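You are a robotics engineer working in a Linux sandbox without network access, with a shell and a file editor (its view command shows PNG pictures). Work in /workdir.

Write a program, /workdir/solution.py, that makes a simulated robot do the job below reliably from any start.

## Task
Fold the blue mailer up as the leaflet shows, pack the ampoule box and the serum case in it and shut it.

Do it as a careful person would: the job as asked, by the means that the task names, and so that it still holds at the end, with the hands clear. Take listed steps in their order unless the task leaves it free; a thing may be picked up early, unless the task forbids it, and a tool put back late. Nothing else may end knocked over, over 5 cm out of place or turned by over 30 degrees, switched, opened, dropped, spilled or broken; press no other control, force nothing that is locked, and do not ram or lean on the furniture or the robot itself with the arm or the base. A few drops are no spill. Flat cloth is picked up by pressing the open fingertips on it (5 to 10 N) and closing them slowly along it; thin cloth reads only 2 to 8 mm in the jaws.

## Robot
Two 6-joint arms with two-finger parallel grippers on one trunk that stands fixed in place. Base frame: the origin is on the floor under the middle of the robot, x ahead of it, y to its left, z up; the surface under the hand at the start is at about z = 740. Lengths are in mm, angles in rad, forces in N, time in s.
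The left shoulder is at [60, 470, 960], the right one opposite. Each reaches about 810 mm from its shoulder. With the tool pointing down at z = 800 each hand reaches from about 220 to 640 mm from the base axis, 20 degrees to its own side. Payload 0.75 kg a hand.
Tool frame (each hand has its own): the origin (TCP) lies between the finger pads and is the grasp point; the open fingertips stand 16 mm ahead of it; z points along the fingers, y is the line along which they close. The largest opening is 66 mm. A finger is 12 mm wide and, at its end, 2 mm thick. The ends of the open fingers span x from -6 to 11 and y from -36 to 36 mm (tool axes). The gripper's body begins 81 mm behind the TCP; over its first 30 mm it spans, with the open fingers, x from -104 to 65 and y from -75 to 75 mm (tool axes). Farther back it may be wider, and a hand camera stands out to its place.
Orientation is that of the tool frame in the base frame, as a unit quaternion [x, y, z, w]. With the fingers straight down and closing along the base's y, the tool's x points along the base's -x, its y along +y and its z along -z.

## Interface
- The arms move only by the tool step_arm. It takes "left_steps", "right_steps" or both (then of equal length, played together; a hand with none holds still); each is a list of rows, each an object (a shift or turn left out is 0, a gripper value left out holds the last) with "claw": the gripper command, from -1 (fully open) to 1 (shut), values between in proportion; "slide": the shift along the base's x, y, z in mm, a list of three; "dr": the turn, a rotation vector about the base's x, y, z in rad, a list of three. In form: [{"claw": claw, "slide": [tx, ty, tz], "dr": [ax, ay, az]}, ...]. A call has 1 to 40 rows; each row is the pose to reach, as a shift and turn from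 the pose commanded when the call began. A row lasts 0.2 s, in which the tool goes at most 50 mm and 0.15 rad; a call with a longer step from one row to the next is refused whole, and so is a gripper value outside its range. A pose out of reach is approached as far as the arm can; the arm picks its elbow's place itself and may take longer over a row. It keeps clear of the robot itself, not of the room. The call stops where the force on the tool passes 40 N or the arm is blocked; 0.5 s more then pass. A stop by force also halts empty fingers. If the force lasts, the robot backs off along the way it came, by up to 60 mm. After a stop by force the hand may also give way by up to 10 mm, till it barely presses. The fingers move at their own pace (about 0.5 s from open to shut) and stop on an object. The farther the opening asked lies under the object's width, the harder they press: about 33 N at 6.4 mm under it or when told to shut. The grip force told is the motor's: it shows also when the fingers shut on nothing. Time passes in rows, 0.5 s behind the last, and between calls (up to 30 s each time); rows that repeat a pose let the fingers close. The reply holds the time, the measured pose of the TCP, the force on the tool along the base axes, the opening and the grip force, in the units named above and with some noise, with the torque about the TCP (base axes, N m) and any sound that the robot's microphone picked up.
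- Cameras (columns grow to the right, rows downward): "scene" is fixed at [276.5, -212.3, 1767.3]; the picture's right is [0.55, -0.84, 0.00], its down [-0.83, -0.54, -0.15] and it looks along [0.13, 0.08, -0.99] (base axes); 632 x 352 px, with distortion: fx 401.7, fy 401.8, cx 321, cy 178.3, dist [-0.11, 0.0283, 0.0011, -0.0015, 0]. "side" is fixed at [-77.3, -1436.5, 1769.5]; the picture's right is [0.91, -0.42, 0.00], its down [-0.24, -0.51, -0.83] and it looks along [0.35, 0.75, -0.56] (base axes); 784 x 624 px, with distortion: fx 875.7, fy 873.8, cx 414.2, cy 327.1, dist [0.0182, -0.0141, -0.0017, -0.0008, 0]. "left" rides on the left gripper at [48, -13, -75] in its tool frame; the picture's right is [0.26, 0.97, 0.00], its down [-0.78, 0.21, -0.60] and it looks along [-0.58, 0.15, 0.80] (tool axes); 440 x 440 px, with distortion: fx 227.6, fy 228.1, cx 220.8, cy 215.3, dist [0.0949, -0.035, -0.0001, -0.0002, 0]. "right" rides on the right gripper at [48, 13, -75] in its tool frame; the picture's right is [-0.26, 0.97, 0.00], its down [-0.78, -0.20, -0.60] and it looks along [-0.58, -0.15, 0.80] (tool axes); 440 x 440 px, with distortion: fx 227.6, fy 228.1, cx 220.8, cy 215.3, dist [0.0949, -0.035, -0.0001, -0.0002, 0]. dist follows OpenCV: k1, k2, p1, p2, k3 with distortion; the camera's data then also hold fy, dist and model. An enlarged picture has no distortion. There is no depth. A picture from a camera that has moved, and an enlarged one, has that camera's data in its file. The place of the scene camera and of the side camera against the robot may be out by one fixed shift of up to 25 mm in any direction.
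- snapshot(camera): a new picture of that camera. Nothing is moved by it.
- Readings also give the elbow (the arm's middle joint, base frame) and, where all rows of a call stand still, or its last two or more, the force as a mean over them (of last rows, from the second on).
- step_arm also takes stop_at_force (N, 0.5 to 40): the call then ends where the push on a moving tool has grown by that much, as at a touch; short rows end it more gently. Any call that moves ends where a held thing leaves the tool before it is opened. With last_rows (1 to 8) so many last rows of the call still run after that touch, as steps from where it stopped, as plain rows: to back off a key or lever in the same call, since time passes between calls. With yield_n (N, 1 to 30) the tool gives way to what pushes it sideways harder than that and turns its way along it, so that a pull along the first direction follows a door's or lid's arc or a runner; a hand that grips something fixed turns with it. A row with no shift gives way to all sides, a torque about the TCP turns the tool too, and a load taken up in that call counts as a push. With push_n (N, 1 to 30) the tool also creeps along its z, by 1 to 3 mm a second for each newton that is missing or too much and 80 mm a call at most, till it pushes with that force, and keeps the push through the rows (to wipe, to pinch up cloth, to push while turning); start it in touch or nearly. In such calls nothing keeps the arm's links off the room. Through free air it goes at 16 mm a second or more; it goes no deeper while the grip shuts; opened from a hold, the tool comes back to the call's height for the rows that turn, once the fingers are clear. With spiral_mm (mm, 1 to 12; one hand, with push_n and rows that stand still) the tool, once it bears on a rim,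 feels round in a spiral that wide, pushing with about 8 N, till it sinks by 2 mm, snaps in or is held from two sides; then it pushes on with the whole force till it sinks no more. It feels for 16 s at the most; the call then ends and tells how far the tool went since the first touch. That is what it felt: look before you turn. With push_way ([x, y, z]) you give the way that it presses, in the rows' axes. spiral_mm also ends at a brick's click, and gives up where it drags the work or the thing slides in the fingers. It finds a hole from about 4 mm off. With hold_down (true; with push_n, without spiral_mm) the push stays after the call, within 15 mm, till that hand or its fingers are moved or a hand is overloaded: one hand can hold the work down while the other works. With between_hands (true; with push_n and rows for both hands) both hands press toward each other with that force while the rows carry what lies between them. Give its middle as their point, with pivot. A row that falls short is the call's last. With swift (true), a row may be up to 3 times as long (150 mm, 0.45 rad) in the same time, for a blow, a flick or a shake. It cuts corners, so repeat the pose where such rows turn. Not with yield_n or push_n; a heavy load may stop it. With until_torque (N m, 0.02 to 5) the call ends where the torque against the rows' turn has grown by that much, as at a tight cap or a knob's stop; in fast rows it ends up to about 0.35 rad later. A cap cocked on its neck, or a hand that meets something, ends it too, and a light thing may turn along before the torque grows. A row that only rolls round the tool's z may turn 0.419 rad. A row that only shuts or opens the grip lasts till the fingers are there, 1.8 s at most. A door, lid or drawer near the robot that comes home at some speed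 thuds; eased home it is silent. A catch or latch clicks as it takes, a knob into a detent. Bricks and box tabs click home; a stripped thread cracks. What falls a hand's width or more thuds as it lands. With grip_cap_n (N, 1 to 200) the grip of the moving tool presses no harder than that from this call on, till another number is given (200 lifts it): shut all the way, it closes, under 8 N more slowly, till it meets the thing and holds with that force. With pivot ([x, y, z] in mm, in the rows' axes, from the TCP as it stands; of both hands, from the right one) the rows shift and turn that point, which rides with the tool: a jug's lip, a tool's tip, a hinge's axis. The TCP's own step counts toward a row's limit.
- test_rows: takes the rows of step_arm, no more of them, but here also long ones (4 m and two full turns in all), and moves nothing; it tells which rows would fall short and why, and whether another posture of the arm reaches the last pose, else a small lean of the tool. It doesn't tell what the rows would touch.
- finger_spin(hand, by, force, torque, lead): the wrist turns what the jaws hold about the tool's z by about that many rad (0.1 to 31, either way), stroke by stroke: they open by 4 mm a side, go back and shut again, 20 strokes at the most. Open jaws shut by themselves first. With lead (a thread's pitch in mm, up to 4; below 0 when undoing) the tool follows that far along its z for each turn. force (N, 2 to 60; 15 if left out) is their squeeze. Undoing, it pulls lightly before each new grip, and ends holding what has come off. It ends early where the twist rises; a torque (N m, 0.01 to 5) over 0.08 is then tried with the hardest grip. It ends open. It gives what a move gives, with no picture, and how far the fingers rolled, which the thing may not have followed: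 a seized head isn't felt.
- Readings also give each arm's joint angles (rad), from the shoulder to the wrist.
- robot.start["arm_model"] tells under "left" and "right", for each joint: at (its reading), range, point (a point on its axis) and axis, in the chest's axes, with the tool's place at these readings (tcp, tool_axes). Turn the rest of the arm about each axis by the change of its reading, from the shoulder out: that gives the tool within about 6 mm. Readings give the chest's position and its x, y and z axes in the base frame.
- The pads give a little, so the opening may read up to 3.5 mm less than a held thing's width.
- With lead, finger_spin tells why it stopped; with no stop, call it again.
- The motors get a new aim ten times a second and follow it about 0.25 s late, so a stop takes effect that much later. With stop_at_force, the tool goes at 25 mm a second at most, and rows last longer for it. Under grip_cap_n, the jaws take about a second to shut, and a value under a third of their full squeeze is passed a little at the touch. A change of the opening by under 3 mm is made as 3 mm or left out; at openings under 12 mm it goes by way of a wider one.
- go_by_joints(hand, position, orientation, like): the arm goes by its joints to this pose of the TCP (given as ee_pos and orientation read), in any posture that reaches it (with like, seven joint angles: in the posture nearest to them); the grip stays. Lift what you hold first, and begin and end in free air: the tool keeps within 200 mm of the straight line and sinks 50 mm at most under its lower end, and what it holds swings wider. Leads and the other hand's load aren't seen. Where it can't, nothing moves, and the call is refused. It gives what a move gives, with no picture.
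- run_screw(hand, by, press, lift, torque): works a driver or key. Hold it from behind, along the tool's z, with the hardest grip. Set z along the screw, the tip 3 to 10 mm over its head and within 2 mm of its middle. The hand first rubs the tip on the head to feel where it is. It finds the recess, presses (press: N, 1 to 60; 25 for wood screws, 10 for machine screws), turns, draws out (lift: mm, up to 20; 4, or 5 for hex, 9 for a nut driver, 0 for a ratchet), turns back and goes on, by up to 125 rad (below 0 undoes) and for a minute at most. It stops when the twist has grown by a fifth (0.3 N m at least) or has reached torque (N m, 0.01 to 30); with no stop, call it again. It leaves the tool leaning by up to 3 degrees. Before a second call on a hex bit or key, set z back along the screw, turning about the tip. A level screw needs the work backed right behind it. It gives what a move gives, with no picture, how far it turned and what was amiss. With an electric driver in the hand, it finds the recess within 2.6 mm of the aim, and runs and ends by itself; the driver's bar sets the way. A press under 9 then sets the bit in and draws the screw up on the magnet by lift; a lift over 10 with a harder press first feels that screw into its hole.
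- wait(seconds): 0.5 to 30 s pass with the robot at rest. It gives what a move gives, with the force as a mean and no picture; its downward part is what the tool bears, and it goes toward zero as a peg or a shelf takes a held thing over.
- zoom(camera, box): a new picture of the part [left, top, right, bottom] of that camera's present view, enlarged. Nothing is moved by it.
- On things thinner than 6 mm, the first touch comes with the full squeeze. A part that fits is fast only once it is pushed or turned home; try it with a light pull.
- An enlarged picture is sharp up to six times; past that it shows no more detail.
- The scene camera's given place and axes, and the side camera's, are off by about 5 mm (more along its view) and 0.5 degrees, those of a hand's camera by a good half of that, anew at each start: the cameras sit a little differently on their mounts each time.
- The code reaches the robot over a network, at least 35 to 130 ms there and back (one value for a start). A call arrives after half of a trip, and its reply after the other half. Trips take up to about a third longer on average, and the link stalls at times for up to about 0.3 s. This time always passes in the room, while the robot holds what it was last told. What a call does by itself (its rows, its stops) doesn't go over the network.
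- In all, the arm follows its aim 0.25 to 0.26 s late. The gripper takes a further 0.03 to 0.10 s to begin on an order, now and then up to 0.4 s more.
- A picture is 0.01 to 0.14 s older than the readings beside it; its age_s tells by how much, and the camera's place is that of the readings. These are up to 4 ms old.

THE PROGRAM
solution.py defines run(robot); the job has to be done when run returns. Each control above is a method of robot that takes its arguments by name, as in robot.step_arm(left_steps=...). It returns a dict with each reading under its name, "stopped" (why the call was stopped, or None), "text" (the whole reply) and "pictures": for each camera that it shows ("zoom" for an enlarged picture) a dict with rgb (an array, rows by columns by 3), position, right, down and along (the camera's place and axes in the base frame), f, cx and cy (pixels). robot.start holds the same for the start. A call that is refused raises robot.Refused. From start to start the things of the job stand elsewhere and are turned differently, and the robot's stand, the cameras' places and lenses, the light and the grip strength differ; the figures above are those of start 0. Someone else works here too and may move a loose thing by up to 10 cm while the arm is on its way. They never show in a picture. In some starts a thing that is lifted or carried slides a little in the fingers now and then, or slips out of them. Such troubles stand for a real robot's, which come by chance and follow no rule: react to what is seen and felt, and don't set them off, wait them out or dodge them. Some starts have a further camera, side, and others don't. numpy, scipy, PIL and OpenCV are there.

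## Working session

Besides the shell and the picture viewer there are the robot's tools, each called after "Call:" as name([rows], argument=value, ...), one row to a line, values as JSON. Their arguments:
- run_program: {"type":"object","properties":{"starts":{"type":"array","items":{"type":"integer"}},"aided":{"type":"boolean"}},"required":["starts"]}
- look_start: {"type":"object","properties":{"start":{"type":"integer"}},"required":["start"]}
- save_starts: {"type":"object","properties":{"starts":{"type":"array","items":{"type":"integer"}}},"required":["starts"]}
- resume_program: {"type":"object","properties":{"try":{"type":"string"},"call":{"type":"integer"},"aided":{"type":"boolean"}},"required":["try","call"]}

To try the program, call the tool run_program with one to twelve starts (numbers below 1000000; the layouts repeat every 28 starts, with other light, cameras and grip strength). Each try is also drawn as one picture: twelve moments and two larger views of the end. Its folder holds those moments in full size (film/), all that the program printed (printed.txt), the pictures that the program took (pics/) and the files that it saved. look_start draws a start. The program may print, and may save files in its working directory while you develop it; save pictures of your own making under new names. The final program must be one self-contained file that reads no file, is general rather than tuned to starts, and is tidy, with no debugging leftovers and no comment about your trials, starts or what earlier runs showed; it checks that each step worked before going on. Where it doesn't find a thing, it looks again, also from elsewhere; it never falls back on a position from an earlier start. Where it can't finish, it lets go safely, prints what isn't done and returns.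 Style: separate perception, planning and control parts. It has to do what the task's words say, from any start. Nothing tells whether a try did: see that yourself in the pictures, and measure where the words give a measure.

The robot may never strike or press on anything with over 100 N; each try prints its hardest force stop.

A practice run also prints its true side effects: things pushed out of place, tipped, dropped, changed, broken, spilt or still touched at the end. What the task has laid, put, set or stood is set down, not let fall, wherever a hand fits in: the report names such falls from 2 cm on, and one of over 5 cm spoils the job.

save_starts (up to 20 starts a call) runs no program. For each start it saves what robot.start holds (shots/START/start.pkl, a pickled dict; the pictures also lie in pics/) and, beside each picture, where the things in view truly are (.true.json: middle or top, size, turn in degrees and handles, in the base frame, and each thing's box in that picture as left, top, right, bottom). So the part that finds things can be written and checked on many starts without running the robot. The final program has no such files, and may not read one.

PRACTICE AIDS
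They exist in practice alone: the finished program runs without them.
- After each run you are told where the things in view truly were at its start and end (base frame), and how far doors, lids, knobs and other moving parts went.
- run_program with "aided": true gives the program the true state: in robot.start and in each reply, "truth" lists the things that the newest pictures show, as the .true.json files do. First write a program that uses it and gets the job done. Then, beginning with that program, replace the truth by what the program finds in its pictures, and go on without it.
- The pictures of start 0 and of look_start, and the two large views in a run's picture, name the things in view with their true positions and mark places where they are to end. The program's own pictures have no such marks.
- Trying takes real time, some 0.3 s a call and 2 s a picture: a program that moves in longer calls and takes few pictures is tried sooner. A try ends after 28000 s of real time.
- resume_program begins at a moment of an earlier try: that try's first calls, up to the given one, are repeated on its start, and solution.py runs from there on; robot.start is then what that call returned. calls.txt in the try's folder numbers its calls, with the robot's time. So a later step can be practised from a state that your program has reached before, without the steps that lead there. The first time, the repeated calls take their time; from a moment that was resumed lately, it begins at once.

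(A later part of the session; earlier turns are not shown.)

```bash
cd /workdir/dev/v2; cat c_see.py
```

```text
# ====================================================================== perception

TABLE_SPAN = ((110.0, 740.0), (-620.0, 420.0))


class Camera:
    """One picture with its lens and the place that the robot tells for it."""

    def __init__(self, pic):
        self.rgb = pic['rgb']
        self.T = frame(Rot.from_matrix(np.column_stack([pic['right'], pic['down'], pic['along']])).as_matrix(), pic['position'])
        self.K = np.array([[pic['f'], 0, pic['cx']], [0, pic.get('fy', pic['f']), pic['cy']], [0, 0, 1.0]])
        self.dist = np.array(pic.get('dist', np.zeros(5)), float)
        self.size = np.array(self.rgb.shape[1::-1])

    def pixels(self, seen):
        """Where points, given in the camera's frame, lie in the picture."""
        z = np.maximum(seen[:, 2], 1e-3)
        x, y = np.clip(seen[:, 0] / z, -4, 4), np.clip(seen[:, 1] / z, -4, 4)
        k1, k2, p1, p2, k3 = self.dist
        r2 = np.minimum(x * x + y * y, 2.2)
        g = 1 + r2 * (k1 + r2 * (k2 + r2 * k3))
        u = x * g + 2 * p1 * x * y + p2 * (r2 + 2 * x * x)
        v = y * g + p1 * (r2 + 2 * y * y) + 2 * p2 * x * y
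        return np.column_stack([self.K[0, 0] * u + self.K[0, 2], self.K[1, 1] * v + self.K[1, 2]])

    def project(self, pts, eye):
        return self.pixels(apply(inv(eye), pts))

    def rays(self, px, eye):
        flat = cv2.undistortPoints(np.asarray(px, float).reshape(-1, 1, 2), self.K, self.dist).reshape(-1, 2)
        return np.column_stack([flat, np.ones(len(flat))]) @ eye[:3, :3].T

    def box_round(self, pts, eye):
        """The part of the picture (left, top, right, bottom) that holds the points."""
        px = self.project(pts, eye)
        low = np.clip(np.floor(px.min(0)), 0, self.size - 24)
        return [int(k) for k in (*low, *np.clip(np.ceil(px.max(0)), low + 24, self.size))]


def on_plane(origin, rays, z):
    return origin + rays * ((z - origin[2]) / np.minimum(rays[:, 2], -1e-3))[:, None]


def sample(image, px):
    px = np.asarray(px, np.float32)
    return cv2.remap(image, px[..., 0], px[..., 1], cv2.INTER_LINEAR, borderMode=cv2.BORDER_CONSTANT, borderValue=np.nan)


def blueness(rgb):
    return np.log((rgb[..., 2] + 8) / (rgb[..., 0] + 8))


def table_colour(cams):
    """The bare table's colour in one camera's pictures of the flat blank."""
    found = []
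    for cam in cams:
        px = np.mgrid[2:cam.size[0]:3, 2:cam.size[1]:3].reshape(2, -1).T
        at = on_plane(cam.T[:3, 3], cam.rays(px, cam.T), TABLE_Z)
        px = px[(np.abs(at[:, 0] - 420) < 200) & (np.abs(at[:, 1] + 100) < 420)]
        found.append(cam.rgb[px[:, 1], px[:, 0]].astype(float))
    rgb = np.vstack(found)
    rgb = rgb[rgb.max(1) > 0.5 * np.percentile(rgb.max(1), 90)]
    bare = blueness(rgb) < np.percentile(blueness(rgb), 97) - 0.3
    return np.median(rgb[bare] if bare.sum() > 50 else rgb, axis=0)


class View:
    """A picture, balanced so that the table is grey, and prepared for finding blue borders and the things to pack."""

    def __init__(self, name, cam, grey, joints=None):
        self.name, self.cam, self.joints = name, cam, joints
        self.rgb = cv2.GaussianBlur(cam.rgb.astype(np.float32), (0, 0), 0.7) * (160 / grey).astype(np.float32)
        self.blue = blueness(self.rgb)
        dark = ((self.rgb.max(2) < 85) & (self.blue < 0.27)).astype(np.uint8)
        self.robot = cv2.dilate(cv2.morphologyEx(dark, cv2.MORPH_OPEN, np.ones((7, 7))), np.ones((5, 5))).astype(np.float32)

    def borders(self, mailer, eye, only=None):
        """The model's visible borders of blue: panel numbers, points on the flat blank, pixels, and normals out of the blue."""
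        cam, pick = self.cam, np.isin(EDGE_PANEL, [NAMES.index(name) for name in only or NAMES])
        frames = inv(eye) @ np.array(list(mailer.frames().values()))
        panel, flat = EDGE_PANEL[pick], EDGE_POINT[pick]
        at = np.einsum('nij,nj->ni', frames[panel, :3, :3], flat) + frames[panel, :3, 3]
        along = np.einsum('nij,nj->ni', frames[panel, :3, :3], EDGE_TANGENT[pick])
        px = cam.pixels(at)
        keep = (at[:, 2] > 20) & (np.hypot(at[:, 0], at[:, 1]) < 1.4 * at[:, 2]) & (px > 3).all(1) & (px < cam.size - 4).all(1)
        panel, flat, at, along, px = panel[keep], flat[keep], at[keep], along[keep], px[keep]
        across = np.cross(at, along)
        across /= np.linalg.norm(across, axis=1, keepdims=True)
        normal = cam.pixels(at + along * 0.2) - px
        normal = normal[:, ::-1] * [1, -1] / (np.linalg.norm(normal, axis=1, keepdims=True) + 1e-9)
        normal *= np.sign(((cam.pixels(at + across * 0.2) - px) * normal).sum(1))[:, None]
        pixel = np.maximum(at[:, 2] / cam.K[0, 0], 0.3)[:, None]
        kind, depth = mailer.cast(eye[:3, 3], np.vstack([at + across * pixel * k for k in (-2.0, -0.4, 0.4, 2.0)]) @ eye[:3, :3].T)
        blue, depth = kind.reshape(4, -1) == BLUE, depth.reshape(4, -1)
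        unhidden = np.minimum(depth[1], depth[2]) > 1 - 6 / np.linalg.norm(at, axis=1)
        keep = (blue[0] == blue[1]) & (blue[2] == blue[3]) & (blue[1] != blue[2]) & unhidden
        normal *= np.where(blue[1], 1, -1)[:, None]
        return panel[keep], flat[keep], px[keep], normal[keep]

    def match(self, px, normal, reach):
        """How far along each normal the blue ends, whether such an end is seen, and whether the point is in plain view."""
        if not len(px):
            return np.zeros(0), np.zeros(0, bool), np.zeros(0, bool)
        s = np.arange(-reach - 3, reach + 3.1, 0.5)
        at = px[:, None] + normal[:, None] * s[None, :, None]
        blue, robot = sample(self.blue, at), sample(self.robot, at)
        fall = np.nan_to_num(blue[:, :-6] - blue[:, 6:])
        fall[(blue[:, :-6] < 0.3) | (blue[:, 6:] > 0.38) | ~(robot[:, 6:] < 0.5)] = 0
        i = np.clip(np.argmax(fall * (1 - 0.4 * (s[3:-3] / (reach + 1)) ** 2), axis=1), 3, fall.shape[1] - 4)
        rows = np.arange(len(px))[:, None]
        window = i[:, None] + 3 + np.arange(-5, 6)
        step = np.maximum(np.nan_to_num(blue[rows, window[:, :-1]] - blue[rows, window[:, 1:]]), 0) ** 2
        where = (step * (s[window[:, :-1]] + 0.25)).sum(1) / (step.sum(1) + 1e-9)
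        return where, fall[rows[:, 0], i] > 0.18, robot[:, len(s) // 2] < 0.5

    def paints(self):
        """For each thing to pack, the pixels that have its own colour: green or orange."""
        r, g, b = np.moveaxis(np.log(self.rgb + 8), 2, 0)
        return {'ampoule box': (g - r > 0.12) & (g - b > 0.1),
                'serum case': (r - g > 0.22) & (r - b > 0.42) & (g - b < 2.2 * (r - g)) & (self.rgb[..., 0] > 110)}

    def evidence(self, name):
        """For each pixel: 1 if it looks like the thing, -1 if it looks like something else, 0 if the robot hides it."""
        bright = self.rgb.mean(2)
        out = np.clip((-self.blue - 0.05) / 0.04 + np.maximum(bright - 170, 0) / 20, -1, 1)
        out[(bright < 105) & (self.blue < 0.27)] = 0
        for thing, paint in self.paints().items():
            out[paint] = 1 if thing == name else -1
        return out


class TableMap:
    """A picture as seen from straight above, on a level plane."""
    PITCH = 3.0

    def __init__(self, view, eye, z):
        (x0, x1), (y0, y1) = TABLE_SPAN
        self.origin, self.view, self.eye, self.z = np.array([x0, y0]), view, eye, z
        self.x, self.y = np.meshgrid(np.arange(x0, x1, self.PITCH), np.arange(y0, y1, self.PITCH))
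        pts = np.column_stack([self.x.ravel(), self.y.ravel(), np.full(self.x.size, z)])
        self.px = view.cam.project(pts, eye).reshape(*self.x.shape, 2)

    def of(self, image):
        return np.nan_to_num(sample(image.astype(np.float32), self.px))

    def cells(self, pts):
        """The cells that the points hide from the eye."""
        return (on_plane(self.eye[:3, 3], pts - self.eye[:3, 3], self.z)[:, :2] - self.origin) / self.PITCH

    def best(self, values):
        i = np.unravel_index(np.argmax(values), values.shape)
        return float(values[i]), self.x[i], self.y[i]


def fit_borders(views, state, spread, reaches, only=None):
    """Parameters x with state(x) = (mailer, camera poses) that lay the model's borders on the pictures' borders.

    Returns x, its standard errors, and for each view and panel the counts of border points in plain view and of those that fit."""
    def relative(x):
        mailer, eyes = state(x)
        return np.array([inv(eye) for eye in eyes])[:, None] @ np.array(list(mailer.frames().values()))

    x, spread = np.zeros(len(spread)), np.asarray(spread, float)
    for reach in reaches:
        (mailer, eyes), frames = state(x), relative(x)
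        slopes = np.array([(relative(x + d * 1e-3) - frames) / 1e-3 for d in np.diag(spread)])
        counts, r, J = np.zeros((len(views), len(NAMES), 2)), [], []
        for k, (view, eye) in enumerate(zip(views, eyes)):
            panel, flat, px, normal = view.borders(mailer, eye, only)
            where, seen, plain = view.match(px, normal, reach)
            np.add.at(counts[k], panel, np.column_stack([plain | seen, seen & (np.abs(where) < 1.8)]))
            panel, flat = panel[seen], np.column_stack([flat[seen], np.ones(seen.sum())])
            at = np.einsum('nij,nj->ni', frames[k, panel, :3], flat)
            lever = np.column_stack([((view.cam.pixels(at + d * 0.01) - px[seen]) * normal[seen]).sum(1) / 0.01 for d in np.eye(3)])
            r.append(-where[seen])
            J.append(np.einsum('ni,pnij,nj->np', lever, slopes[:, k, panel, :3], flat))
        r, J, z, dz = np.concatenate(r), np.vstack(J), x / spread, np.zeros(len(x))
        for soft in np.geomspace(reach / 2, max(0.7, reach / 8), 5):
            w = 0.5 / (1 + ((r + J @ dz) / soft) ** 2) ** 2 / max(1.0, soft) ** 2
            H = J.T @ (J * w[:, None]) + np.eye(len(x))
            dz = -np.linalg.solve(H, J.T @ (w * r) + z)
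        x = (z + dz) * spread
    return x, np.sqrt(np.diag(np.linalg.inv(H))) * spread, counts


def climb(value, x, steps, rounds=4):
    """A local maximum of value(x), found by ever smaller steps along each axis."""
    best = value(x)
    for scale in 0.5 ** np.arange(rounds):
        moves = np.vstack([np.diag(steps), -np.diag(steps)]) * scale
        for _ in range(12):
            values = [value(x + move) for move in moves]
            if max(values) <= best:
                break
            best, x = max(values), x + moves[np.argmax(values)]
    return x, best


class Silhouettes:
    """Judges where a block lies by how well its outline covers what looks like the thing in each picture."""

    def __init__(self, views, eyes, name, mailer, middle, radius=110):
        self.parts = []
        for view, eye in zip(views, eyes):
            left, top, right, bottom = view.cam.box_round(middle + Block.CORNERS * [2 * radius, 2 * radius, 60], eye)
            evidence = view.evidence(name)[top:bottom, left:right]
            px = np.mgrid[top:bottom, left:right][::-1].reshape(2, -1).T
            rays = view.cam.rays(px, eye)
            _, depth = mailer.cast(eye[:3, 3], rays)
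            hidden = np.isfinite(depth) & (eye[2, 3] + np.minimum(depth, 1e4) * rays[:, 2] > middle[2] + 4)
            evidence[hidden.reshape(evidence.shape)] = 0
            area = (np.linalg.norm(eye[:3, 3] - middle) / view.cam.K[0, 0]) ** 2
            self.parts.append((view.cam, eye, np.array([left, top]), evidence * area * (1.0 if view.name in HANDS else 0.4)))

    def cover(self, block):
        """The areas inside the outline that speak for and against the block."""
        total = np.zeros(2)
        for cam, eye, corner, evidence in self.parts:
            outline = cv2.convexHull(((cam.project(block.corners(), eye) - corner) * 8).astype(np.int32))
            inside = evidence[cv2.fillConvexPoly(np.zeros(evidence.shape, np.uint8), outline, 1, shift=3) > 0]
            total += inside[inside > 0].sum(), -inside[inside < 0].sum()
        return total

    def value(self, block):
        return self.cover(block) @ [1, -1]


class Sight:
    """What is known from the pictures: the mailer, and the errors of the arms' joints and of the cameras' mounts."""
    OFFSET = [0.02, 0.01, 0.01, 0.05, 0.05, 0.05]
    MOUNT = {'left': [2, 2, 4, 0.005, 0.005, 0.005], 'right': [2, 2, 4, 0.005, 0.005, 0.005], 'scene': [15, 15, 18, 0.01, 0.01, 0.01]}
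    JITTER = np.array([0.5, 0.5, 0.5, 0.002, 0.002, 0.002])
    CREASES = [name for name in NAMES[1:] if not name.endswith('top')]

    def __init__(self):
        self.mailer = None
        self.grey = {}
        self.offset = {h: np.zeros(6) for h in HANDS}
        self.mount = {name: np.zeros(6) for name in self.MOUNT}

    def eye(self, view, offset=None, mount=None):
        """Where the camera truly stood."""
        T = view.cam.T @ nudge((mount or self.mount)[view.name])
        if view.name not in HANDS:
            return T
        arm = ARMS[view.name]
        return arm.forward(view.joints + (offset or self.offset)[view.name]) @ inv(arm.forward(view.joints)) @ T

    def search(self, view, mailer):
        """The mailer, folded as given, wherever on the table its outline best covers blue, and the share that it covers."""
        table = TableMap(view, self.eye(view), TABLE_Z + BOARD)
        blue = table.of(np.where(view.robot > 0, 0, np.clip((view.blue - 0.3) / 0.1, -1, 1)))
        found, half = [], 110
        for yaw in range(-180, 180, 3):
            turned = mailer.placed(lying(*mailer.T[:3, 3], yaw))
            shape = np.zeros((2 * half + 1,) * 2, np.float32)
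            for outline in turned.outlines():
                cells = table.cells(outline) - (turned.T[:2, 3] - table.origin) / table.PITCH + half
                cv2.fillPoly(shape, [np.round(cells * 8).astype(np.int32)], 1, shift=3)
            value, x, y = table.best(cv2.filter2D(blue, -1, shape, borderType=cv2.BORDER_CONSTANT))
            found.append((value, value / shape.sum(), x, y, yaw))
        _, share, x, y, yaw = max(found)
        return mailer.placed(lying(x, y, TABLE_Z, yaw)), share

    def calibrate(self, views):
        """Fits the flat blank's place and the errors of joints and mounts; gives the share of borders that fit in each view."""
        def split(x):
            offset = {h: self.offset[h] + x[3 + 6 * i:9 + 6 * i] for i, h in enumerate(HANDS)}
            mount = {name: self.mount[name] + x[15 + 6 * i:21 + 6 * i] for i, name in enumerate(self.MOUNT)}
            return self.mailer.moved(x), offset, mount

        def state(x):
            mailer, offset, mount = split(x)
            return mailer, [self.eye(view, offset, mount) for view in views]

        spread = np.concatenate([[15, 15, 0.03], self.OFFSET, self.OFFSET, *self.MOUNT.values()])
        x, _, counts = fit_borders(views, state, spread, [36, 28, 20, 14, 10, 6, 4, 3, 3])
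        self.mailer, self.offset, self.mount = split(x)
        return counts[..., 1].sum(1) / (counts[..., 0].sum(1) + 1)

    def refine(self, views, mailer, slack, give, reaches, only=None):
        """Fits the mailer's place (within slack) and its creases (give: how far each may be off)."""
        eyes, n = [self.eye(view) for view in views], 3 + len(give)

        def state(x):
            folded = mailer.moved(x).folded({name: mailer.angles[name] + d for name, d in zip(give, x[3:])})
            return folded, [eye @ nudge(x[n + 6 * k:]) for k, eye in enumerate(eyes)]

        spread = np.concatenate([[slack, slack, slack / 120], list(give.values()), np.tile(self.JITTER, len(views))])
        x, error, counts = fit_borders(views, state, spread, reaches, only)
        return Fit(state(x)[0], dict(zip(['x', 'y', 'yaw', *give], error)), counts.sum(0))

    def score(self, views, mailer, only, reach=4):
        """Border points that are seen where the model has them, less those that are missed."""
        total = 0.0
        for view in views:
            _, _, px, normal = view.borders(mailer, self.eye(view), only)
            where, seen, plain = view.match(px, normal, reach)
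            total += (seen * (1.6 - (where / (reach + 1)) ** 2) - 0.6 * (plain | seen)).sum()
        return total

    def settle(self, views, mailer, doubts):
        """Fits the mailer from a guess; each doubt lists the ways in which some creases may stand, and the best is taken."""
        doubted = carried_by(name for ways in doubts for name in ways[0])
        sure = [name for name in NAMES if name not in doubted]
        give = {name: 3.0 if abs(mailer.angles[name]) > 3 or name in doubted else 0.7 for name in self.CREASES}
        mailer = self.refine(views, mailer, 8, give, [18, 10, 5], sure).mailer
        for ways in doubts:
            moving = carried_by(ways[0])
            mailer = max((mailer.folded(way) for way in ways), key=lambda m: self.score(views, m, moving))
        return self.refine(views, mailer, 3, give, [8, 5, 3, 3])

    def follow(self, views, guess, doubts):
        """As settle; where the mailer isn't near the guess, it is sought on the whole table."""
        fit = self.settle(views, guess, doubts)
        if fit.share() < 0.7:
            elsewhere = self.settle(views, self.search(views[0], guess)[0], doubts)
            fit = max(fit, elsewhere, key=Fit.merit)
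        return fit

    def spot(self, views, name):
        """The place on the table with most of the thing's colour, or None."""
        found = []
        for view in views:
            table = TableMap(view, self.eye(view), TABLE_Z + 15)
            paint = cv2.morphologyEx(table.of(view.paints()[name]), cv2.MORPH_OPEN, np.ones((2, 2)))
            found.append(table.best(cv2.GaussianBlur(paint * (table.x < 680), (0, 0), 7)))
        amount, x, y = max(found)
        return np.array([x, y, TABLE_Z + 10]) if amount > 0.04 else None

    def block(self, views, name, near):
        """The thing as it lies near a place, flat or on its long side, or None."""
        length, width, height = GOODS[name]
        floor = TABLE_Z + BOARD * (self.mailer.distance(near[None] * [1, 1, 0] + UP * TABLE_Z)[0] < 1)
        judge, found = Silhouettes(views, [self.eye(view) for view in views], name, self.mailer, near), []
        for size, favour in (((length, width, height), 1.0), ((length, height, width), 0.93)):
            def block(x):
                return Block(lying(near[0] + x[0], near[1] + x[1], floor + size[2] / 2, x[2]), size)

            starts = sorted(itertools.product(*[range(-36, 37, 18)] * 2, range(0, 180, 20)), key=lambda x: -judge.value(block(x)))
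            for start in starts[:3]:
                x, value = climb(lambda x: judge.value(block(x)), np.array(start, float), [8, 8, 8], 5)
                found.append((value * favour, block(x)))
        best = max(found, key=lambda pair: pair[0])[1]
        pro, contra = judge.cover(best)
        return best if pro > 0.2 * length * width and contra < 0.3 * pro else None

    def bareness(self, view, place, radius):
        """The share of the table round a place that shows nothing on it."""
        table = TableMap(view, self.eye(view), TABLE_Z)
        bare = (np.abs(view.blue) < 0.12) & (np.abs(view.rgb.mean(2) - 150) < 40)
        return table.of(bare)[np.hypot(table.x - place[0], table.y - place[1]) < radius].mean()


class Fit:
    """A fitted mailer, with the standard errors and, for each panel, the counts of borders in view and of those that fit."""

    def __init__(self, mailer, error, counts):
        self.mailer, self.error, self.counts = mailer, error, counts

    def share(self, names=NAMES):
        shown, fitting = self.counts[[NAMES.index(name) for name in names]].sum(0)
        return fitting / (shown + 3)

    def merit(self):
        return self.counts.sum(0) @ [-0.4, 1]
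```

```bash
cd /workdir/dev; cat job.py
```

```text
MIRROR = np.diag([-1.0, 1.0, 1.0])
XAXIS, YAXIS = np.eye(3)[:2]
def other(h): return HANDS[h == 'left']
class Bench:
    """Poses written for the right side of the mailer; for the left hand they are mirrored."""
    def __init__(self, rig, h):
        self.rig, self.h = rig, h
        self.M = MIRROR if h == 'left' else np.eye(3)
    def pose(self, R, tip, side=0.0):
        R = self.M @ R @ np.diag([1, self.M[0, 0], 1])
        return self.rig.sight.mailer.T @ frame(R, self.M @ np.asarray(tip, float) - R @ [2.5, side * self.M[0, 0], 16])
    def vec(self, v):
        return self.rig.sight.mailer.T[:3, :3] @ self.M @ np.asarray(v, float)
    def angle(self, name):
        A = self.rig.sight.mailer.angles
        return A[name] if name in A else A[self.h + ' ' + name]
    def run(self, poses, claw=None, push=None, **opts):
        if CHECK:
            for T in poses[::max(1, len(poses) // 4)] + poses[-1:]: pass
        r = self.rig.play({self.h: self.rig.rows(self.h, poses, claw, push)}, **opts)
        if r: print('   STOP', r[:80])
CHECK = False
def observe(rig, tag='', slack=5, shot=None):
    state(rig, tag); rig.sight.mailer = rig.sight.mailer.folded(angles(rig)); track(rig, slack)
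    if shot is not None: look(rig, apply(rig.sight.mailer.T, shot[:3]), shot[3], tag)
def press(rig, h, X, Y, azs, tilts, F=15, op=66, roll=180, z=3.5, inward=0.0):
    B = Bench(rig, h)
    def T(az, tilt):
        R = R_of(180 + az, tilt, roll)
        return B.pose(R, np.array([X, Y, z]) - R @ [5.5 * np.sign(-R[2, 0]), 0, 0])
    az, tilt = max(((a, t) for t in tilts for a in azs), key=lambda k: min(1, ease(h, [T(*k)], NEAR)))
    T = T(az, tilt); print('   press', h, X, Y, 'az', az, 'tilt', tilt, clear(rig.sight.mailer, T, op))
    goto(rig, h, shifted(T, -T[:3, 2] * 40 + UP * 110), claw=claw(op))
    rig.move(h, shifted(T, 12 * UP), 20); rig.learn(h)
    B.run([shifted(T, 6 * UP), T, T, T, T], push=np.outer([0, 0, 0.3, 0.7, 1], B.vec([-inward * F, 0, -F])))
    return T
def pin_base(rig, h, X=30, op=44, F=15):
    B = Bench(rig, h); R = rot(XAXIS, rad(10)) @ orient(XAXIS, 0); T = B.pose(R, np.array([X, -5, 3.5]) + R @ [5.5, 0, 0])
    goto(rig, h, shifted(T, UP * 120), claw=claw(op)); rig.move(h, shifted(T, 12 * UP), 20); rig.learn(h)
    B.run([shifted(T, 6 * UP), T, T, T, T], push=np.outer([0, 0, 0.3, 0.7, 1], -UP * F))
    print('   pin', clear(rig.sight.mailer.folded({'back': 90, 'front': 90}), T, op), rig.force(h))
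    return T
def pry(rig, h, E, n, r, top, flip, names):
    B = Bench(rig, h); n = unit(n); E = np.array(E, float)
    R = orient(n * flip, -9 * flip)
    P = lambda a, out, dz=0: B.pose(R, E + n * ((r + out) * math.cos(rad(a)) - r) + UP * (1.5 + dz + (r + out) * math.sin(rad(a))), 33 * flip)
    goto(rig, h, P(0, 15, 80), claw=-1)
    for k in range(3):
        for cap, A in ((4, [2, 4]), (5, np.linspace(3, top, 9))):
            rig.move(h, P(0, 6, 10), 15, claw=-1, hold=2); rig.learn(h)
            B.run([P(0, 4, 4), P(0, 4, 0), P(0, 4, -1.5), P(0, 4, -1.5)], push=np.outer([0, 0, .5, 1], -UP * 2))
            B.run([P(0, 3, -1.5)] * 5, claw=claw(44), push=-B.vec(n) * 1.5 - UP * 3, grip_cap_n=cap); o0 = rig.now[h + '_opening']
            B.run([P(a, 2) for a in A], push=-B.vec(n) * 2.5); o1 = rig.now[h + '_opening']
            if cap == 5: state(rig, 'lift op %.1f -> %.1f' % (o0, o1))
            rig.move(h, P(A[-1], 10), 3, claw=-1, hold=2)
        state(rig, '   rest')
        if sum(angles(rig)[k] for k in names) > 7: break
    rig.move(h, P(A[-1], 15, 40), grip_cap_n=200)
def carry(rig, h, A, B):
    """A, B: (x, y, yaw) of the item's middle"""
    def grip(p, near):
        C = [frame(axes(-UP, rot(UP, rad(p[2] + s)) @ XAXIS), [p[0], p[1], 740 + 16 + 3]) for s in (90, -90)]
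        return min(C, key=lambda T: abs(posture(h, T, NEAR)[5] - near) if posture(h, T, NEAR) is not None else 9)
    a = grip(A, 0); b = grip(B, posture(h, a, NEAR)[5])
    goto(rig, h, shifted(a, UP * 70), claw=-1); rig.move(h, shifted(a, UP * 25), 15); rig.learn(h); rig.move(h, a, 10)
    rig.move(h, a, claw=claw(46), hold=4); print('   grip', rig.now[h + '_opening'])
    rig.move(h, [shifted(a, UP * 60), shifted(b, UP * 60), shifted(b, UP * 8)], 20); rig.move(h, b, 4); rig.move(h, b, claw=-1, hold=3); rig.move(h, shifted(b, UP * 90))

def s_clear(rig):
    t = TRUTH['ampoule box']; carry(rig, 'left', [*t['centre'][:2], t['yaw']], [555, 245, 45])
    observe(rig); slide(rig, 322, -70); observe(rig, 'slid')
def s_inner(rig):
    for h in HANDS:
        press(rig, other(h), 55, 0, (0, -15, 15), (20, 28, 12, 36)); observe(rig)
        pry(rig, h, [221.6, 0, 0], XAXIS, 63, 48, 1, [h + ' inner', h + ' top'])
        release(rig, other(h)); park(rig, other(h))
def s_wing(rig):
    h = 'right'; B = Bench(rig, h)
    press(rig, 'left', 45, 190, (0, -15, -30), (20, 28, 36, 44)); observe(rig)
    pry(rig, h, [134.8, 192, 0], XAXIS, 53, 31, 1, ['right wing'])
    goto(rig, h, B.pose(R_W0, [160, 192, 60], 33), claw=-1); rig.move(h, B.pose(R_W0, [148, 192, 8], 33), 15); rig.learn(h)
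    rig.move(h, [B.pose(R_W0, [140, 192, 2.5], 33), B.pose(R_W0, [100, 192, 2.5], 33)], 5)
    release(rig, 'left')
    press(rig, 'left', 60, -35, (-25, -10, -40), (20, 28, 12), op=50); observe(rig)
    Q = lambda a: wingpose(rig, a)
    rig.move(h, [Q(a) for a in [1, 2, 3, 4, 6, 8, 10, 12, *range(15, 97, 4), *range(90, 24, -6)]]); rig.move(h, shifted(Q(28), B.vec([90, 0, 30]))); observe(rig, 'sweep 1')
    release(rig, 'left'); park(rig, h)
def s_front(rig):
    h = 'right'; B = Bench(rig, h)
    H = press(rig, 'left', 25, 25, (0, -10), (44,), op=30, F=18)
    drag(rig, 'left', H, 380, -60, 18); observe(rig, 'dragged', 8)
    pry(rig, h, [30, -121, 0], -YAXIS, 62, 39, -1, ['front'])
    c = Crease(rig, [80, -59, 1.5], [0, -1, 0], 1); r = 62
    rig.move(h, [c.pose([80, -130, 30], 9), c.pose([80, -128, 10], 9)], 15); rig.learn(h)
    rig.move(h, c.pose([80, -123, 1], 9), 5)
    A = np.arange(10, 60, 5)
    B.run([c.pose(c.at(a, r) - UP * 9, 9) for a in A], push=[-c.MR @ c.out * np.interp(a, [35, 60], [3, 1]) for a in A])
    P = lambda a: c.pose(c.at(a, 48, 2.5), 9)
    rig.move(h, [P(a) for a in (75, 90, 105)], 8)
    A = np.arange(110, 141, 5)
    B.run([P(a) for a in A], push=[c.MR @ c.radial(a + 90) * 3 for a in A]); state(rig, 'over')
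    rig.move(h, [P(a) for a in range(130, 59, -10)] + [c.pose([80, -95, 45], 9), c.pose([80, -95, 120], 9)], 15); observe(rig, 'rest')
    release(rig, 'left')
def s_back(rig):
    h = 'right'; B = Bench(rig, h); Q = lambda a: wingpose(rig, a)
    press(rig, 'left', 182, -10, (0, -15, 15), (32, 38, 26), op=50); observe(rig)
    a0 = int(B.angle('back')) - 12
    goto(rig, h, shifted(Q(a0), B.vec([90, 0, 30])), claw=-1); rig.move(h, Q(a0), 15)
    rig.move(h, [Q(a) for a in range(a0, 143, 4)]); state(rig, 'sweep 2')
    rig.move(h, [Q(a) for a in range(136, 55, -6)]); rig.move(h, shifted(Q(58), B.vec([90, 0, 30]))); observe(rig, 'rest', shot=(0, 30, 60, 220))
def R_of(az, tilt, roll):
    d = dirn(az, tilt); return rot(d, rad(roll)) @ axes(d, [math.cos(rad(az + 270)), math.sin(rad(az + 270)), 0])
def fit(rig, loose, tag='', slack=3, shot=None, cams=('scene',)):
    state(rig, tag); rig.sight.mailer = rig.sight.mailer.folded(angles(rig)); track(rig, slack, loose, cams)
    if shot is not None: look(rig, apply(rig.sight.mailer.T, shot[:3]), shot[3], tag)
def ear_path(B, wall, a, top=152):
    sy = 1 if wall == 'back' else -1; out = []
    for e in [-25, -10, *np.linspace(5, top, 14)]:
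        r, s = np.interp(e, [100, 150], [38, 32]), np.interp(e, [-25, 0, 100], [46, 40, 30])
        R = R_of(np.interp(e, [0, 90, 150], [175, 175, 168] if wall == 'back' else [178, 184, 195]), np.interp(e, [-12, 60, 130], [52, 57, 59]), 180)
        out.append((e, B.pose(R, on('right %s ear' % wall, {wall: a, 'right %s ear' % wall: e}, [89.8 + r, sy * (59 + s), -2]))))
    return out
def fold_ears(rig, h):
    B = Bench(rig, h)
    for wall in ('back', 'front'):
        path = ear_path(B, wall, B.angle(wall)); name = '%s %s ear' % (h, wall)
        if 'Fake' in globals():
            for e, T in path[::3]: print('     ', name, round(e), clear(rig.sight.mailer.folded({name: max(e, 0)}), T, 0), '%.1f' % ease(h, [T], NEAR))
        path = [T for _, T in path]
        goto(rig, h, shifted(path[0], B.vec([50, 0, 25])), claw=1); rig.move(h, path[0], 20); rig.learn(h)
        rig.move(h, path); state(rig, name)
        rig.move(h, path[:7:-1] + [shifted(path[8], -path[8][:3, 2] * 80)]); fit(rig, {name: 8, wall: 8}, 'rest')
def chamfer(wall, w, e):
    return on('right %s ear' % wall, {wall: w, 'right %s ear' % wall: e}, [89.8 + 45, (59 + 49.9) * (1 if wall == 'back' else -1), 1.5])
def gpose(B, Pb, Pf):
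    """both fingers' lower inner edges on the two points"""
    op = min(66, np.linalg.norm(Pb - Pf) - 5); y = unit(Pb - Pf)
    R = axes(np.cross(y, np.cross(dirn(180, 70.5), y)), -y)
    return B.pose(R, Pb - R @ [5.5 + 8.9, -2.5, -25], -op / 2), op
def cinch(rig, h, F=12, top=92, e1=100):
    B = Bench(rig, h); wb, wf, eb, ef = (B.angle(n) for n in ('back', 'front', 'back ear', 'front ear'))
    Pf = chamfer('front', wf, ef); w1 = next(w for w in np.arange(wb, 95) if np.linalg.norm(chamfer('back', w, eb) - Pf) < 71)
    def one(w, lift, dz=0):
        Pb = chamfer('back', w, eb) + UP * dz; d = Pf - chamfer('back', w1, eb); d[2] = Pf[2] + lift + dz - Pb[2]
        return gpose(B, Pb, Pb + unit(d) * 71)[0]
    goto(rig, h, shifted(one(wb, 11, 45), B.vec([30, 0, 0])), claw=-1); rig.move(h, one(wb, 11, 10), 15); rig.learn(h)
    B.run([one(wb, 11, dz) for dz in (5, 0, 0, 0)], push=np.outer([0, 1, 3, 4], -UP)); yield 'hook'
    B.run([one(w, 11) for w in np.linspace(wb, w1, 8)], push=-UP * 4); yield 'drag'
    B.run([one(w1, l) for l in (7, 3, 0, -1, -1)], push=np.outer([4, 4, 5, 6, 7], -UP)); yield 'both'
    t = np.linspace(0, 1, 9)[1:]
    G = [gpose(B, chamfer('back', w1 + (top - w1) * k, eb + (e1 - eb) * k), chamfer('front', wf + (top - wf) * k, ef + (e1 - ef) * k)) for k in t]
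    B.run([g[0] for g in G], claw=[claw(g[1]) for g in G], push=np.outer(7 + (F - 7) * t, -UP)); yield 'cinched'
class Side:
    def __init__(self, rig, h, flip=1):
        self.B, self.rig, self.h, self.flip = Bench(rig, h), rig, h, flip
        self.c = Crease(rig, [93.2, 0, 1.5], [1, 0, 0], 1)
    def pose(self, tip, tilt, side, lean=0):
        return self.B.pose(rot(XAXIS, rad(lean)) @ orient(XAXIS * self.flip, -tilt * self.flip), tip, side * self.flip)
    def A(self, a, b, tilt, lean, out=0):
        c = self.c
        return self.pose((chain(c, a, b, 60.5) + c.radial(270 - tilt) * 12 if a + b < 115 else chain(c, a, b, 48)) + XAXIS * out, tilt, 33, lean)
    def Bp(self, a, b, t, op=66, n=2.5, lean=14):
        return self.pose(chain(self.c, a, b, 45, n), t, -op / 2, lean)
    def now(self):
        return self.B.angle('outer'), self.B.angle('inner') + self.B.angle('top')
def roll_a(rig, h, Y=-18):
    s = Side(rig, h); c = s.c; B = s.B; shot = (-SIDE[h] * 100, 0, 50, 130)
    def P(a, b, t, out=0, up=0):
        tip = chain(c, a, b, 48, 1.5 + max(0, 12 * math.sin(rad(90 - t - a - b)))) + [out, Y, up]; tip[2] = max(tip[2], 2)
        return B.pose(rot(UP, rad(-5)) @ orient(XAXIS, -t), tip, 33)
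    goto(rig, h, P(0, 8, 52, 40, 60), claw=-1); rig.move(h, P(0, 8, 52, 25, 10), 15); rig.learn(h)
    rig.move(h, [P(0, 8, 52, 18), P(0, 8, 52)], 5)
    for keys in ([(0, 8, 52), (10, 22, 52), (20, 32, 52), (35, 50, 52)], [(35, 50, 52), (55, 62, 52), (75, 75, 52), (90, 90, 52), (91, 100, 51)]):
        B.run([P(*k) for k in dense(keys, 5)]); see(rig, 'A %d %d' % keys[-1][:2], shot[:3], 110); rep(rig, h, '', -33 * SIDE[h])
    rig.move(h, [P(90, 90, 52, 0, 10), P(70, 70, 52, 10, 10), P(50, 50, 52, 25, 10), P(40, 40, 52, 70, 10)], 15); fit(rig, {'back': 8, 'front': 8}, 'rest', shot=shot)

def roll_b(rig, h):
    s = Side(rig, h); B = s.Bp; shot = lambda t: see(rig, t, (-SIDE[h] * 90, 0, 45), 90)
    goto(rig, h, shifted(B(52, 55, 8), s.B.vec([110, -20, 30])))
    rig.move(h, [shifted(B(52, 55, 8, n=25), UP * 20), B(52, 55, 8, n=12)], 15, claw=-1); rig.learn(h)
    rig.move(h, [B(*k) for k in dense([(52, 55, 8), (60, 65, 8), (75, 80, 8), (90, 100, 8), (90, 120, 5), (90, 140, 0)])], 15); shot('B140')
    O = [36, 32, 28, 24, 20, 16, 12, 8, 4, 0, 0, 0]
    s.B.run([B(90, 140, 0, o) for o in (60, 52, 45, 40)] + [s.pose([96, 0, 28], 0, max(o, 9) / 2, 14) for o in O], claw=[claw(o) for o in [60, 52, 45, 40] + O], push=-UP * 2); state(rig, 'squeezed')
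    for z, F in ((26, 8), (24, 14), (22, 20)):
        s.B.run([s.pose([96, 0, z], 0, 4.5, 14)] * 3, push=-UP * F); print('   grip', rig.now[h + '_finger_force'], rig.now[h + '_opening']); state(rig)
    rig.move(h, s.pose([96, 0, 26], 0, 4, 14), claw=claw(30), hold=3)
    rig.move(h, s.pose([96, 0, 85], 0, 4, 14), 20); shot('rolled')
def wall_top(rig, h, F=18):
    return press(rig, h, 87, -20, (-10,), (30, 24), F=F, op=36, z=66)
def item_grip(c, yaw, lean=14):
    R = rot(UP, rad(yaw)) @ rot(XAXIS, rad(lean)) @ orient(XAXIS, 0)
    return frame(R, np.array(c) - R @ [2.5, 0, 16] - UP * 4)
def pack(rig, h, t, X, nudge_to=None):
    M = rig.sight.mailer.T; yaw = deg(math.atan2(M[1, 0], M[0, 0])); B = Bench(rig, h)
    b = item_grip(apply(M, [X, 4, 12]), yaw)
    a = max((item_grip([*t['centre'][:2], 749], t['yaw'] + s) for s in (90, -90)), key=lambda T: min(1, ease(h, [T, shifted(T, UP * 110)], NEAR)))
    goto(rig, h, shifted(a, UP * 70), claw=-1); rig.move(h, shifted(a, UP * 25), 15); rig.learn(h); rig.move(h, a, 10)
    rig.move(h, a, claw=claw(46), hold=4); op = rig.now[h + '_opening']; print('   grip', op, rig.now[h + '_finger_force'])
    rig.move(h, shifted(a, UP * 110), 20)
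    goto(rig, h, shifted(b, B.vec([170, -30, 100]))); rig.move(h, [shifted(b, UP * 95), shifted(b, UP * 70)], 20); rig.learn(h)
    print('   ', clear(rig.sight.mailer, b, 57))
    rig.move(h, shifted(b, UP * 8), 15); rig.move(h, b, 4); rig.move(h, b, claw=claw(op + 7), hold=3); rig.move(h, shifted(b, UP * 40), 10)
    rig.move(h, [shifted(b, UP * 95), shifted(b, B.vec([170, -30, 100]))], 25)
def shove(rig, x0, x1):
    h = 'right'; s = Side(rig, h); P = lambda x, z: s.pose([x, 4, z], 8, 0, 14)
    goto(rig, h, P(190, 110), claw=1); rig.move(h, [P(x0 + 15, 100), P(x0 + 15, 30)], 20); rig.learn(h)
    rig.move(h, [P(x0 + 12, 11), P(x1 + 5.5, 11), P(x0 + 15, 14)], 5); rig.move(h, [P(x0 + 15, 100), P(190, 110)], 25)
def seat(rig, h, F=20):
    s = Side(rig, h); P = lambda z: s.pose([87, 0, z], 0, 0, 14)
    goto(rig, h, shifted(P(110), s.B.vec([110, -20, 0])), claw=1); rig.move(h, [P(100), P(75)], 20); rig.learn(h)
    s.B.run([P(70), P(66), P(66), P(66), P(66), P(66)], push=np.outer([0, 0, .3, .7, 1, 1], -UP * F)); rep(rig, h, 'top'); state(rig, 'seat')
    rig.move(h, [P(70), P(100), shifted(P(110), s.B.vec([110, -20, 0]))], 25)
def lid_at(B, name, p, **ang):
    return on(name, {'back': B.angle('back'), 'lid': B.angle('lid'), **{k.replace('wing', 'right wing'): v for k, v in ang.items()}}, p)
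R_WING = R_of(180, 72, 180)
def fold_tuck(rig, h, top=112):
    B = Bench(rig, h); lean = B.angle('back') + B.angle('lid') - 90
    P = lambda t, out=0: B.pose(rot(XAXIS, rad(t + lean)) @ R_of(180, 88, 0), lid_at(B, 'tuck', [58 + out, 234.9 + 30, 1.5], tuck=t))
    goto(rig, h, P(0, 110), claw=claw(36)); rig.move(h, P(0, 25), 25); rig.learn(h); rig.move(h, P(0), 10); rig.move(h, P(0), claw=1, hold=3); print('   pinch', rig.now[h + '_opening'], rig.now[h + '_finger_force'])
    B.run([P(t) for t in np.linspace(5, 55, 8)]); state(rig, 'tuck')
    B.run([P(t) for t in np.linspace(60, top, 8)]); see(rig, 'tuck', (0, 40, 150), 130)
    B.run([P(t) for t in np.linspace(top, top * 0.55, 8)]); rig.move(h, rig.target(h), claw=claw(30), hold=2); rig.move(h, P(top * 0.55, 100), 20); state(rig, 'rest')
def brace(rig, h, F=17):
    return press(rig, h, 91, -18, (-4,), (48,), F=F, op=56, z=65)
def break_wing(rig, h):
    B = Bench(rig, h); R = R_of(142, 28, 180); side = np.sign(R[1, 1])
    P = lambda op, d=(0, 0, 0): B.pose(R, lid_at(B, 'right wing', [85, 190, 3.5], wing=0) + d, -side * op / 2)
    goto(rig, h, P(66, (90, -22, 10)), claw=-1); rig.move(h, [P(66, (50, -18, 0)), P(66, (0, -5, 0))], 20); rig.learn(h)
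    O = [66, 50, 35, 25, 18, 12, 7, 3, 3]
    B.run([P(o) for o in O], claw=[claw(o) for o in O]); see(rig, 'broken', (-SIDE[h] * 80, 40, 120), 130)
    B.run([P(o) for o in (20, 40, 66)], claw=[claw(o) for o in (20, 40, 66)]); rig.move(h, [P(66, (0, -8, 0)), P(66, (80, -30, 10))], 20); state(rig, 'rest')
def fold_wing(rig, h, tight=0):
    B = Bench(rig, h); side = np.sign(R_WING[1, 1])
    P = lambda w, op=66: B.pose(R_WING, lid_at(B, 'right wing', [81.6 + np.interp(w, [60, 120], [42, 36]), np.interp(w, [60, 120], [181, 188]), -2], wing=w), -side * op / 2)
    w0 = B.angle('wing') - 50
    goto(rig, h, shifted(P(w0), B.vec([80, 0, 20])), claw=-1); rig.move(h, P(w0), 20); rig.learn(h)
    B.run([P(w) for w in np.linspace(w0 + 10, 75, 9)]); state(rig, 'wing'); B.run([P(w) for w in np.linspace(85, 135, 6)]); state(rig, 'wing')
    K = [(135, 54), (138, 42), (145, 30), (155, 21), (165, 14), (170, 10)]
    B.run([P(*k) for k in K] + [P(*K[-1])] * 3, claw=[claw(k[1]) for k in K] + [claw(tight)] * 3); state(rig, 'squeezed'); print('   grip', rig.now[h + '_opening'], rig.now[h + '_finger_force'])
    return P
def leave_wing(rig, h, P):
    B = Bench(rig, h)
    B.run([P(160, 30), P(140, 50), P(120), P(100), P(85), P(70)], claw=[claw(30), claw(50), -1, -1, -1, -1]); rig.move(h, shifted(P(70), B.vec([90, 0, 20])), 25)
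def shut(rig, h, r=32, t1=122, X=20):
    B = Bench(rig, h); t0 = B.angle('tuck'); f0 = B.angle('lid'); side = np.sign(R_of(180, 15, 0)[1, 1])
    Rf = lambda f: rot(XAXIS, rad(np.interp(f, [0, 50], [0, 18]))) @ R_of(180, 12, 0)
    def G(f, t, wide=0):
        R = Rf(f); front = lid_at(B, 'tuck', [X, 234.9 + r, -1.5], lid=f, tuck=t)
        a, b = (lid_at(B, 'lid', [X, y, -1.5], lid=f) for y in (120, 230))
        op = np.linalg.solve(np.column_stack([R[1:, 1] * side, (a - b)[1:]]), (a - front)[1:])[0] if not wide else wide
        op = np.clip(op, 20, 66)
        return B.pose(R, front, -side * op / 2), op
    T, op = G(f0, t0, 56); goto(rig, h, shifted(T, B.vec([60, 15, 50])), claw=claw(56)); rig.move(h, shifted(T, B.vec([0, 0, 30])), 20); rig.learn(h)
    g = [G(f0, t, 56) for t in np.linspace(t0, 95, 5)]; B.run([k[0] for k in g])
    for keys in ([(f0 + 3, 100), (f0 + 12, 108), (35, 110)], [(35, 110), (45, 114), (53, t1)], [(53, t1), (58, t1), (63, t1)], [(63, t1), (68, t1 - 8)]):
        g = [G(*k) for k in dense(keys, 4)]; B.run([k[0] for k in g], claw=[claw(k[1]) for k in g]); see(rig, 'lid %d op %d %d' % (keys[-1][0], g[-1][1], rig.now[h + '_opening']), (0, 0, 80), 130); rep(rig, h)
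        if keys[-1][0] == 68: release(rig, other(h))
    rear = apply(inv(rig.sight.mailer.T) @ g[-1][0], [2.5, side * g[-1][1] / 2, 16]); d = np.linalg.norm((rear - lid_at(B, 'lid', [X, 120, 1.5]))[1:]); print('d', d)
    P = lambda f: B.pose(Rf(f), lid_at(B, 'lid', [X, 120 + d, -1.5], lid=f), side * 33)
    O = np.linspace(g[-1][1], 66, 3)
    B.run([B.pose(Rf(68), lid_at(B, 'lid', [X, 120 + d, -1.5], lid=68), side * o / 2) for o in O], claw=[claw(o) for o in O])
    B.run([P(f) for f in np.linspace(70, 90, 8)]); see(rig, 'down', (0, 0, 60), 110)
    B.run([P(90)] * 4, push=-UP * 8); see(rig, 'pressed', (0, 0, 60), 110)
    rig.move(h, [P(88), P(60)], 5); see(rig, 'free', (0, 0, 60), 110)
def twist_wing(rig, h, top=104, tilt=10):
    B = Bench(rig, h); lean = B.angle('back') + B.angle('lid') - 90
    P = lambda w, up=0: B.pose(rot(XAXIS, rad(lean)) @ rot(UP, -rad(w)) @ R_of(180, tilt, 180), lid_at(B, "right wing", [81.6 + 40, 203 + up, 1.5], wing=w))
    w0 = B.angle('wing')
    if 'Fake' in globals():
        for w in range(0, top + 1, 18): print('     ', w, clear(rig.sight.mailer.folded({h + ' wing': w}), P(w), 3), '%.1f' % ease(h, [P(w)], NEAR), posture(h, P(w), NEAR))
        print('     ', clear(rig.sight.mailer.folded({h + ' wing': 60}), P(60), 20))
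    goto(rig, h, shifted(P(w0, 35), B.vec([70, 0, 0])), claw=claw(36)); rig.move(h, P(w0, 35), 25); rig.learn(h); rig.move(h, P(w0), 10); rig.move(h, P(w0), claw=1, hold=3); print('   pinch', rig.now[h + '_opening'], rig.now[h + '_finger_force'])
    B.run([P(w) for w in np.linspace(w0 + 5, 55, 8)]); state(rig, 'twist')
    B.run([P(w) for w in np.linspace(60, top, 8)]); see(rig, 'twist', (0, 40, 150), 130)
    B.run([P(w) for w in np.linspace(top, top * 0.55, 8)]); rig.move(h, rig.target(h), claw=claw(24), hold=2); rig.move(h, [P(top * 0.55, 30), shifted(P(top * 0.55, 30), B.vec([90, 0, 0]))], 20); state(rig, 'rest')
def press_lid(rig, h, F, T, X=0, Y=-42):
    s = Side(rig, h); P = lambda z: s.B.pose(rot(XAXIS, rad(10)) @ orient(XAXIS, 0), [X, Y, z])
    goto(rig, h, P(120), claw=claw(50)); rig.move(h, P(100), 20); rig.learn(h); rig.move(h, P(68), 6)
    s.B.run([P(66), P(64), P(64), P(64)], push=np.outer([0.2, .5, 1, 1], -UP * F)); rep(rig, h); state(rig, 'pressed %d' % F)
    if T: rig.robot.wait(seconds=T)
    rig.move(h, [P(66), P(100)], 5); see(rig, 'free', (0, 0, 60), 110); rig.robot.wait(seconds=10); state(rig, 'later')
```

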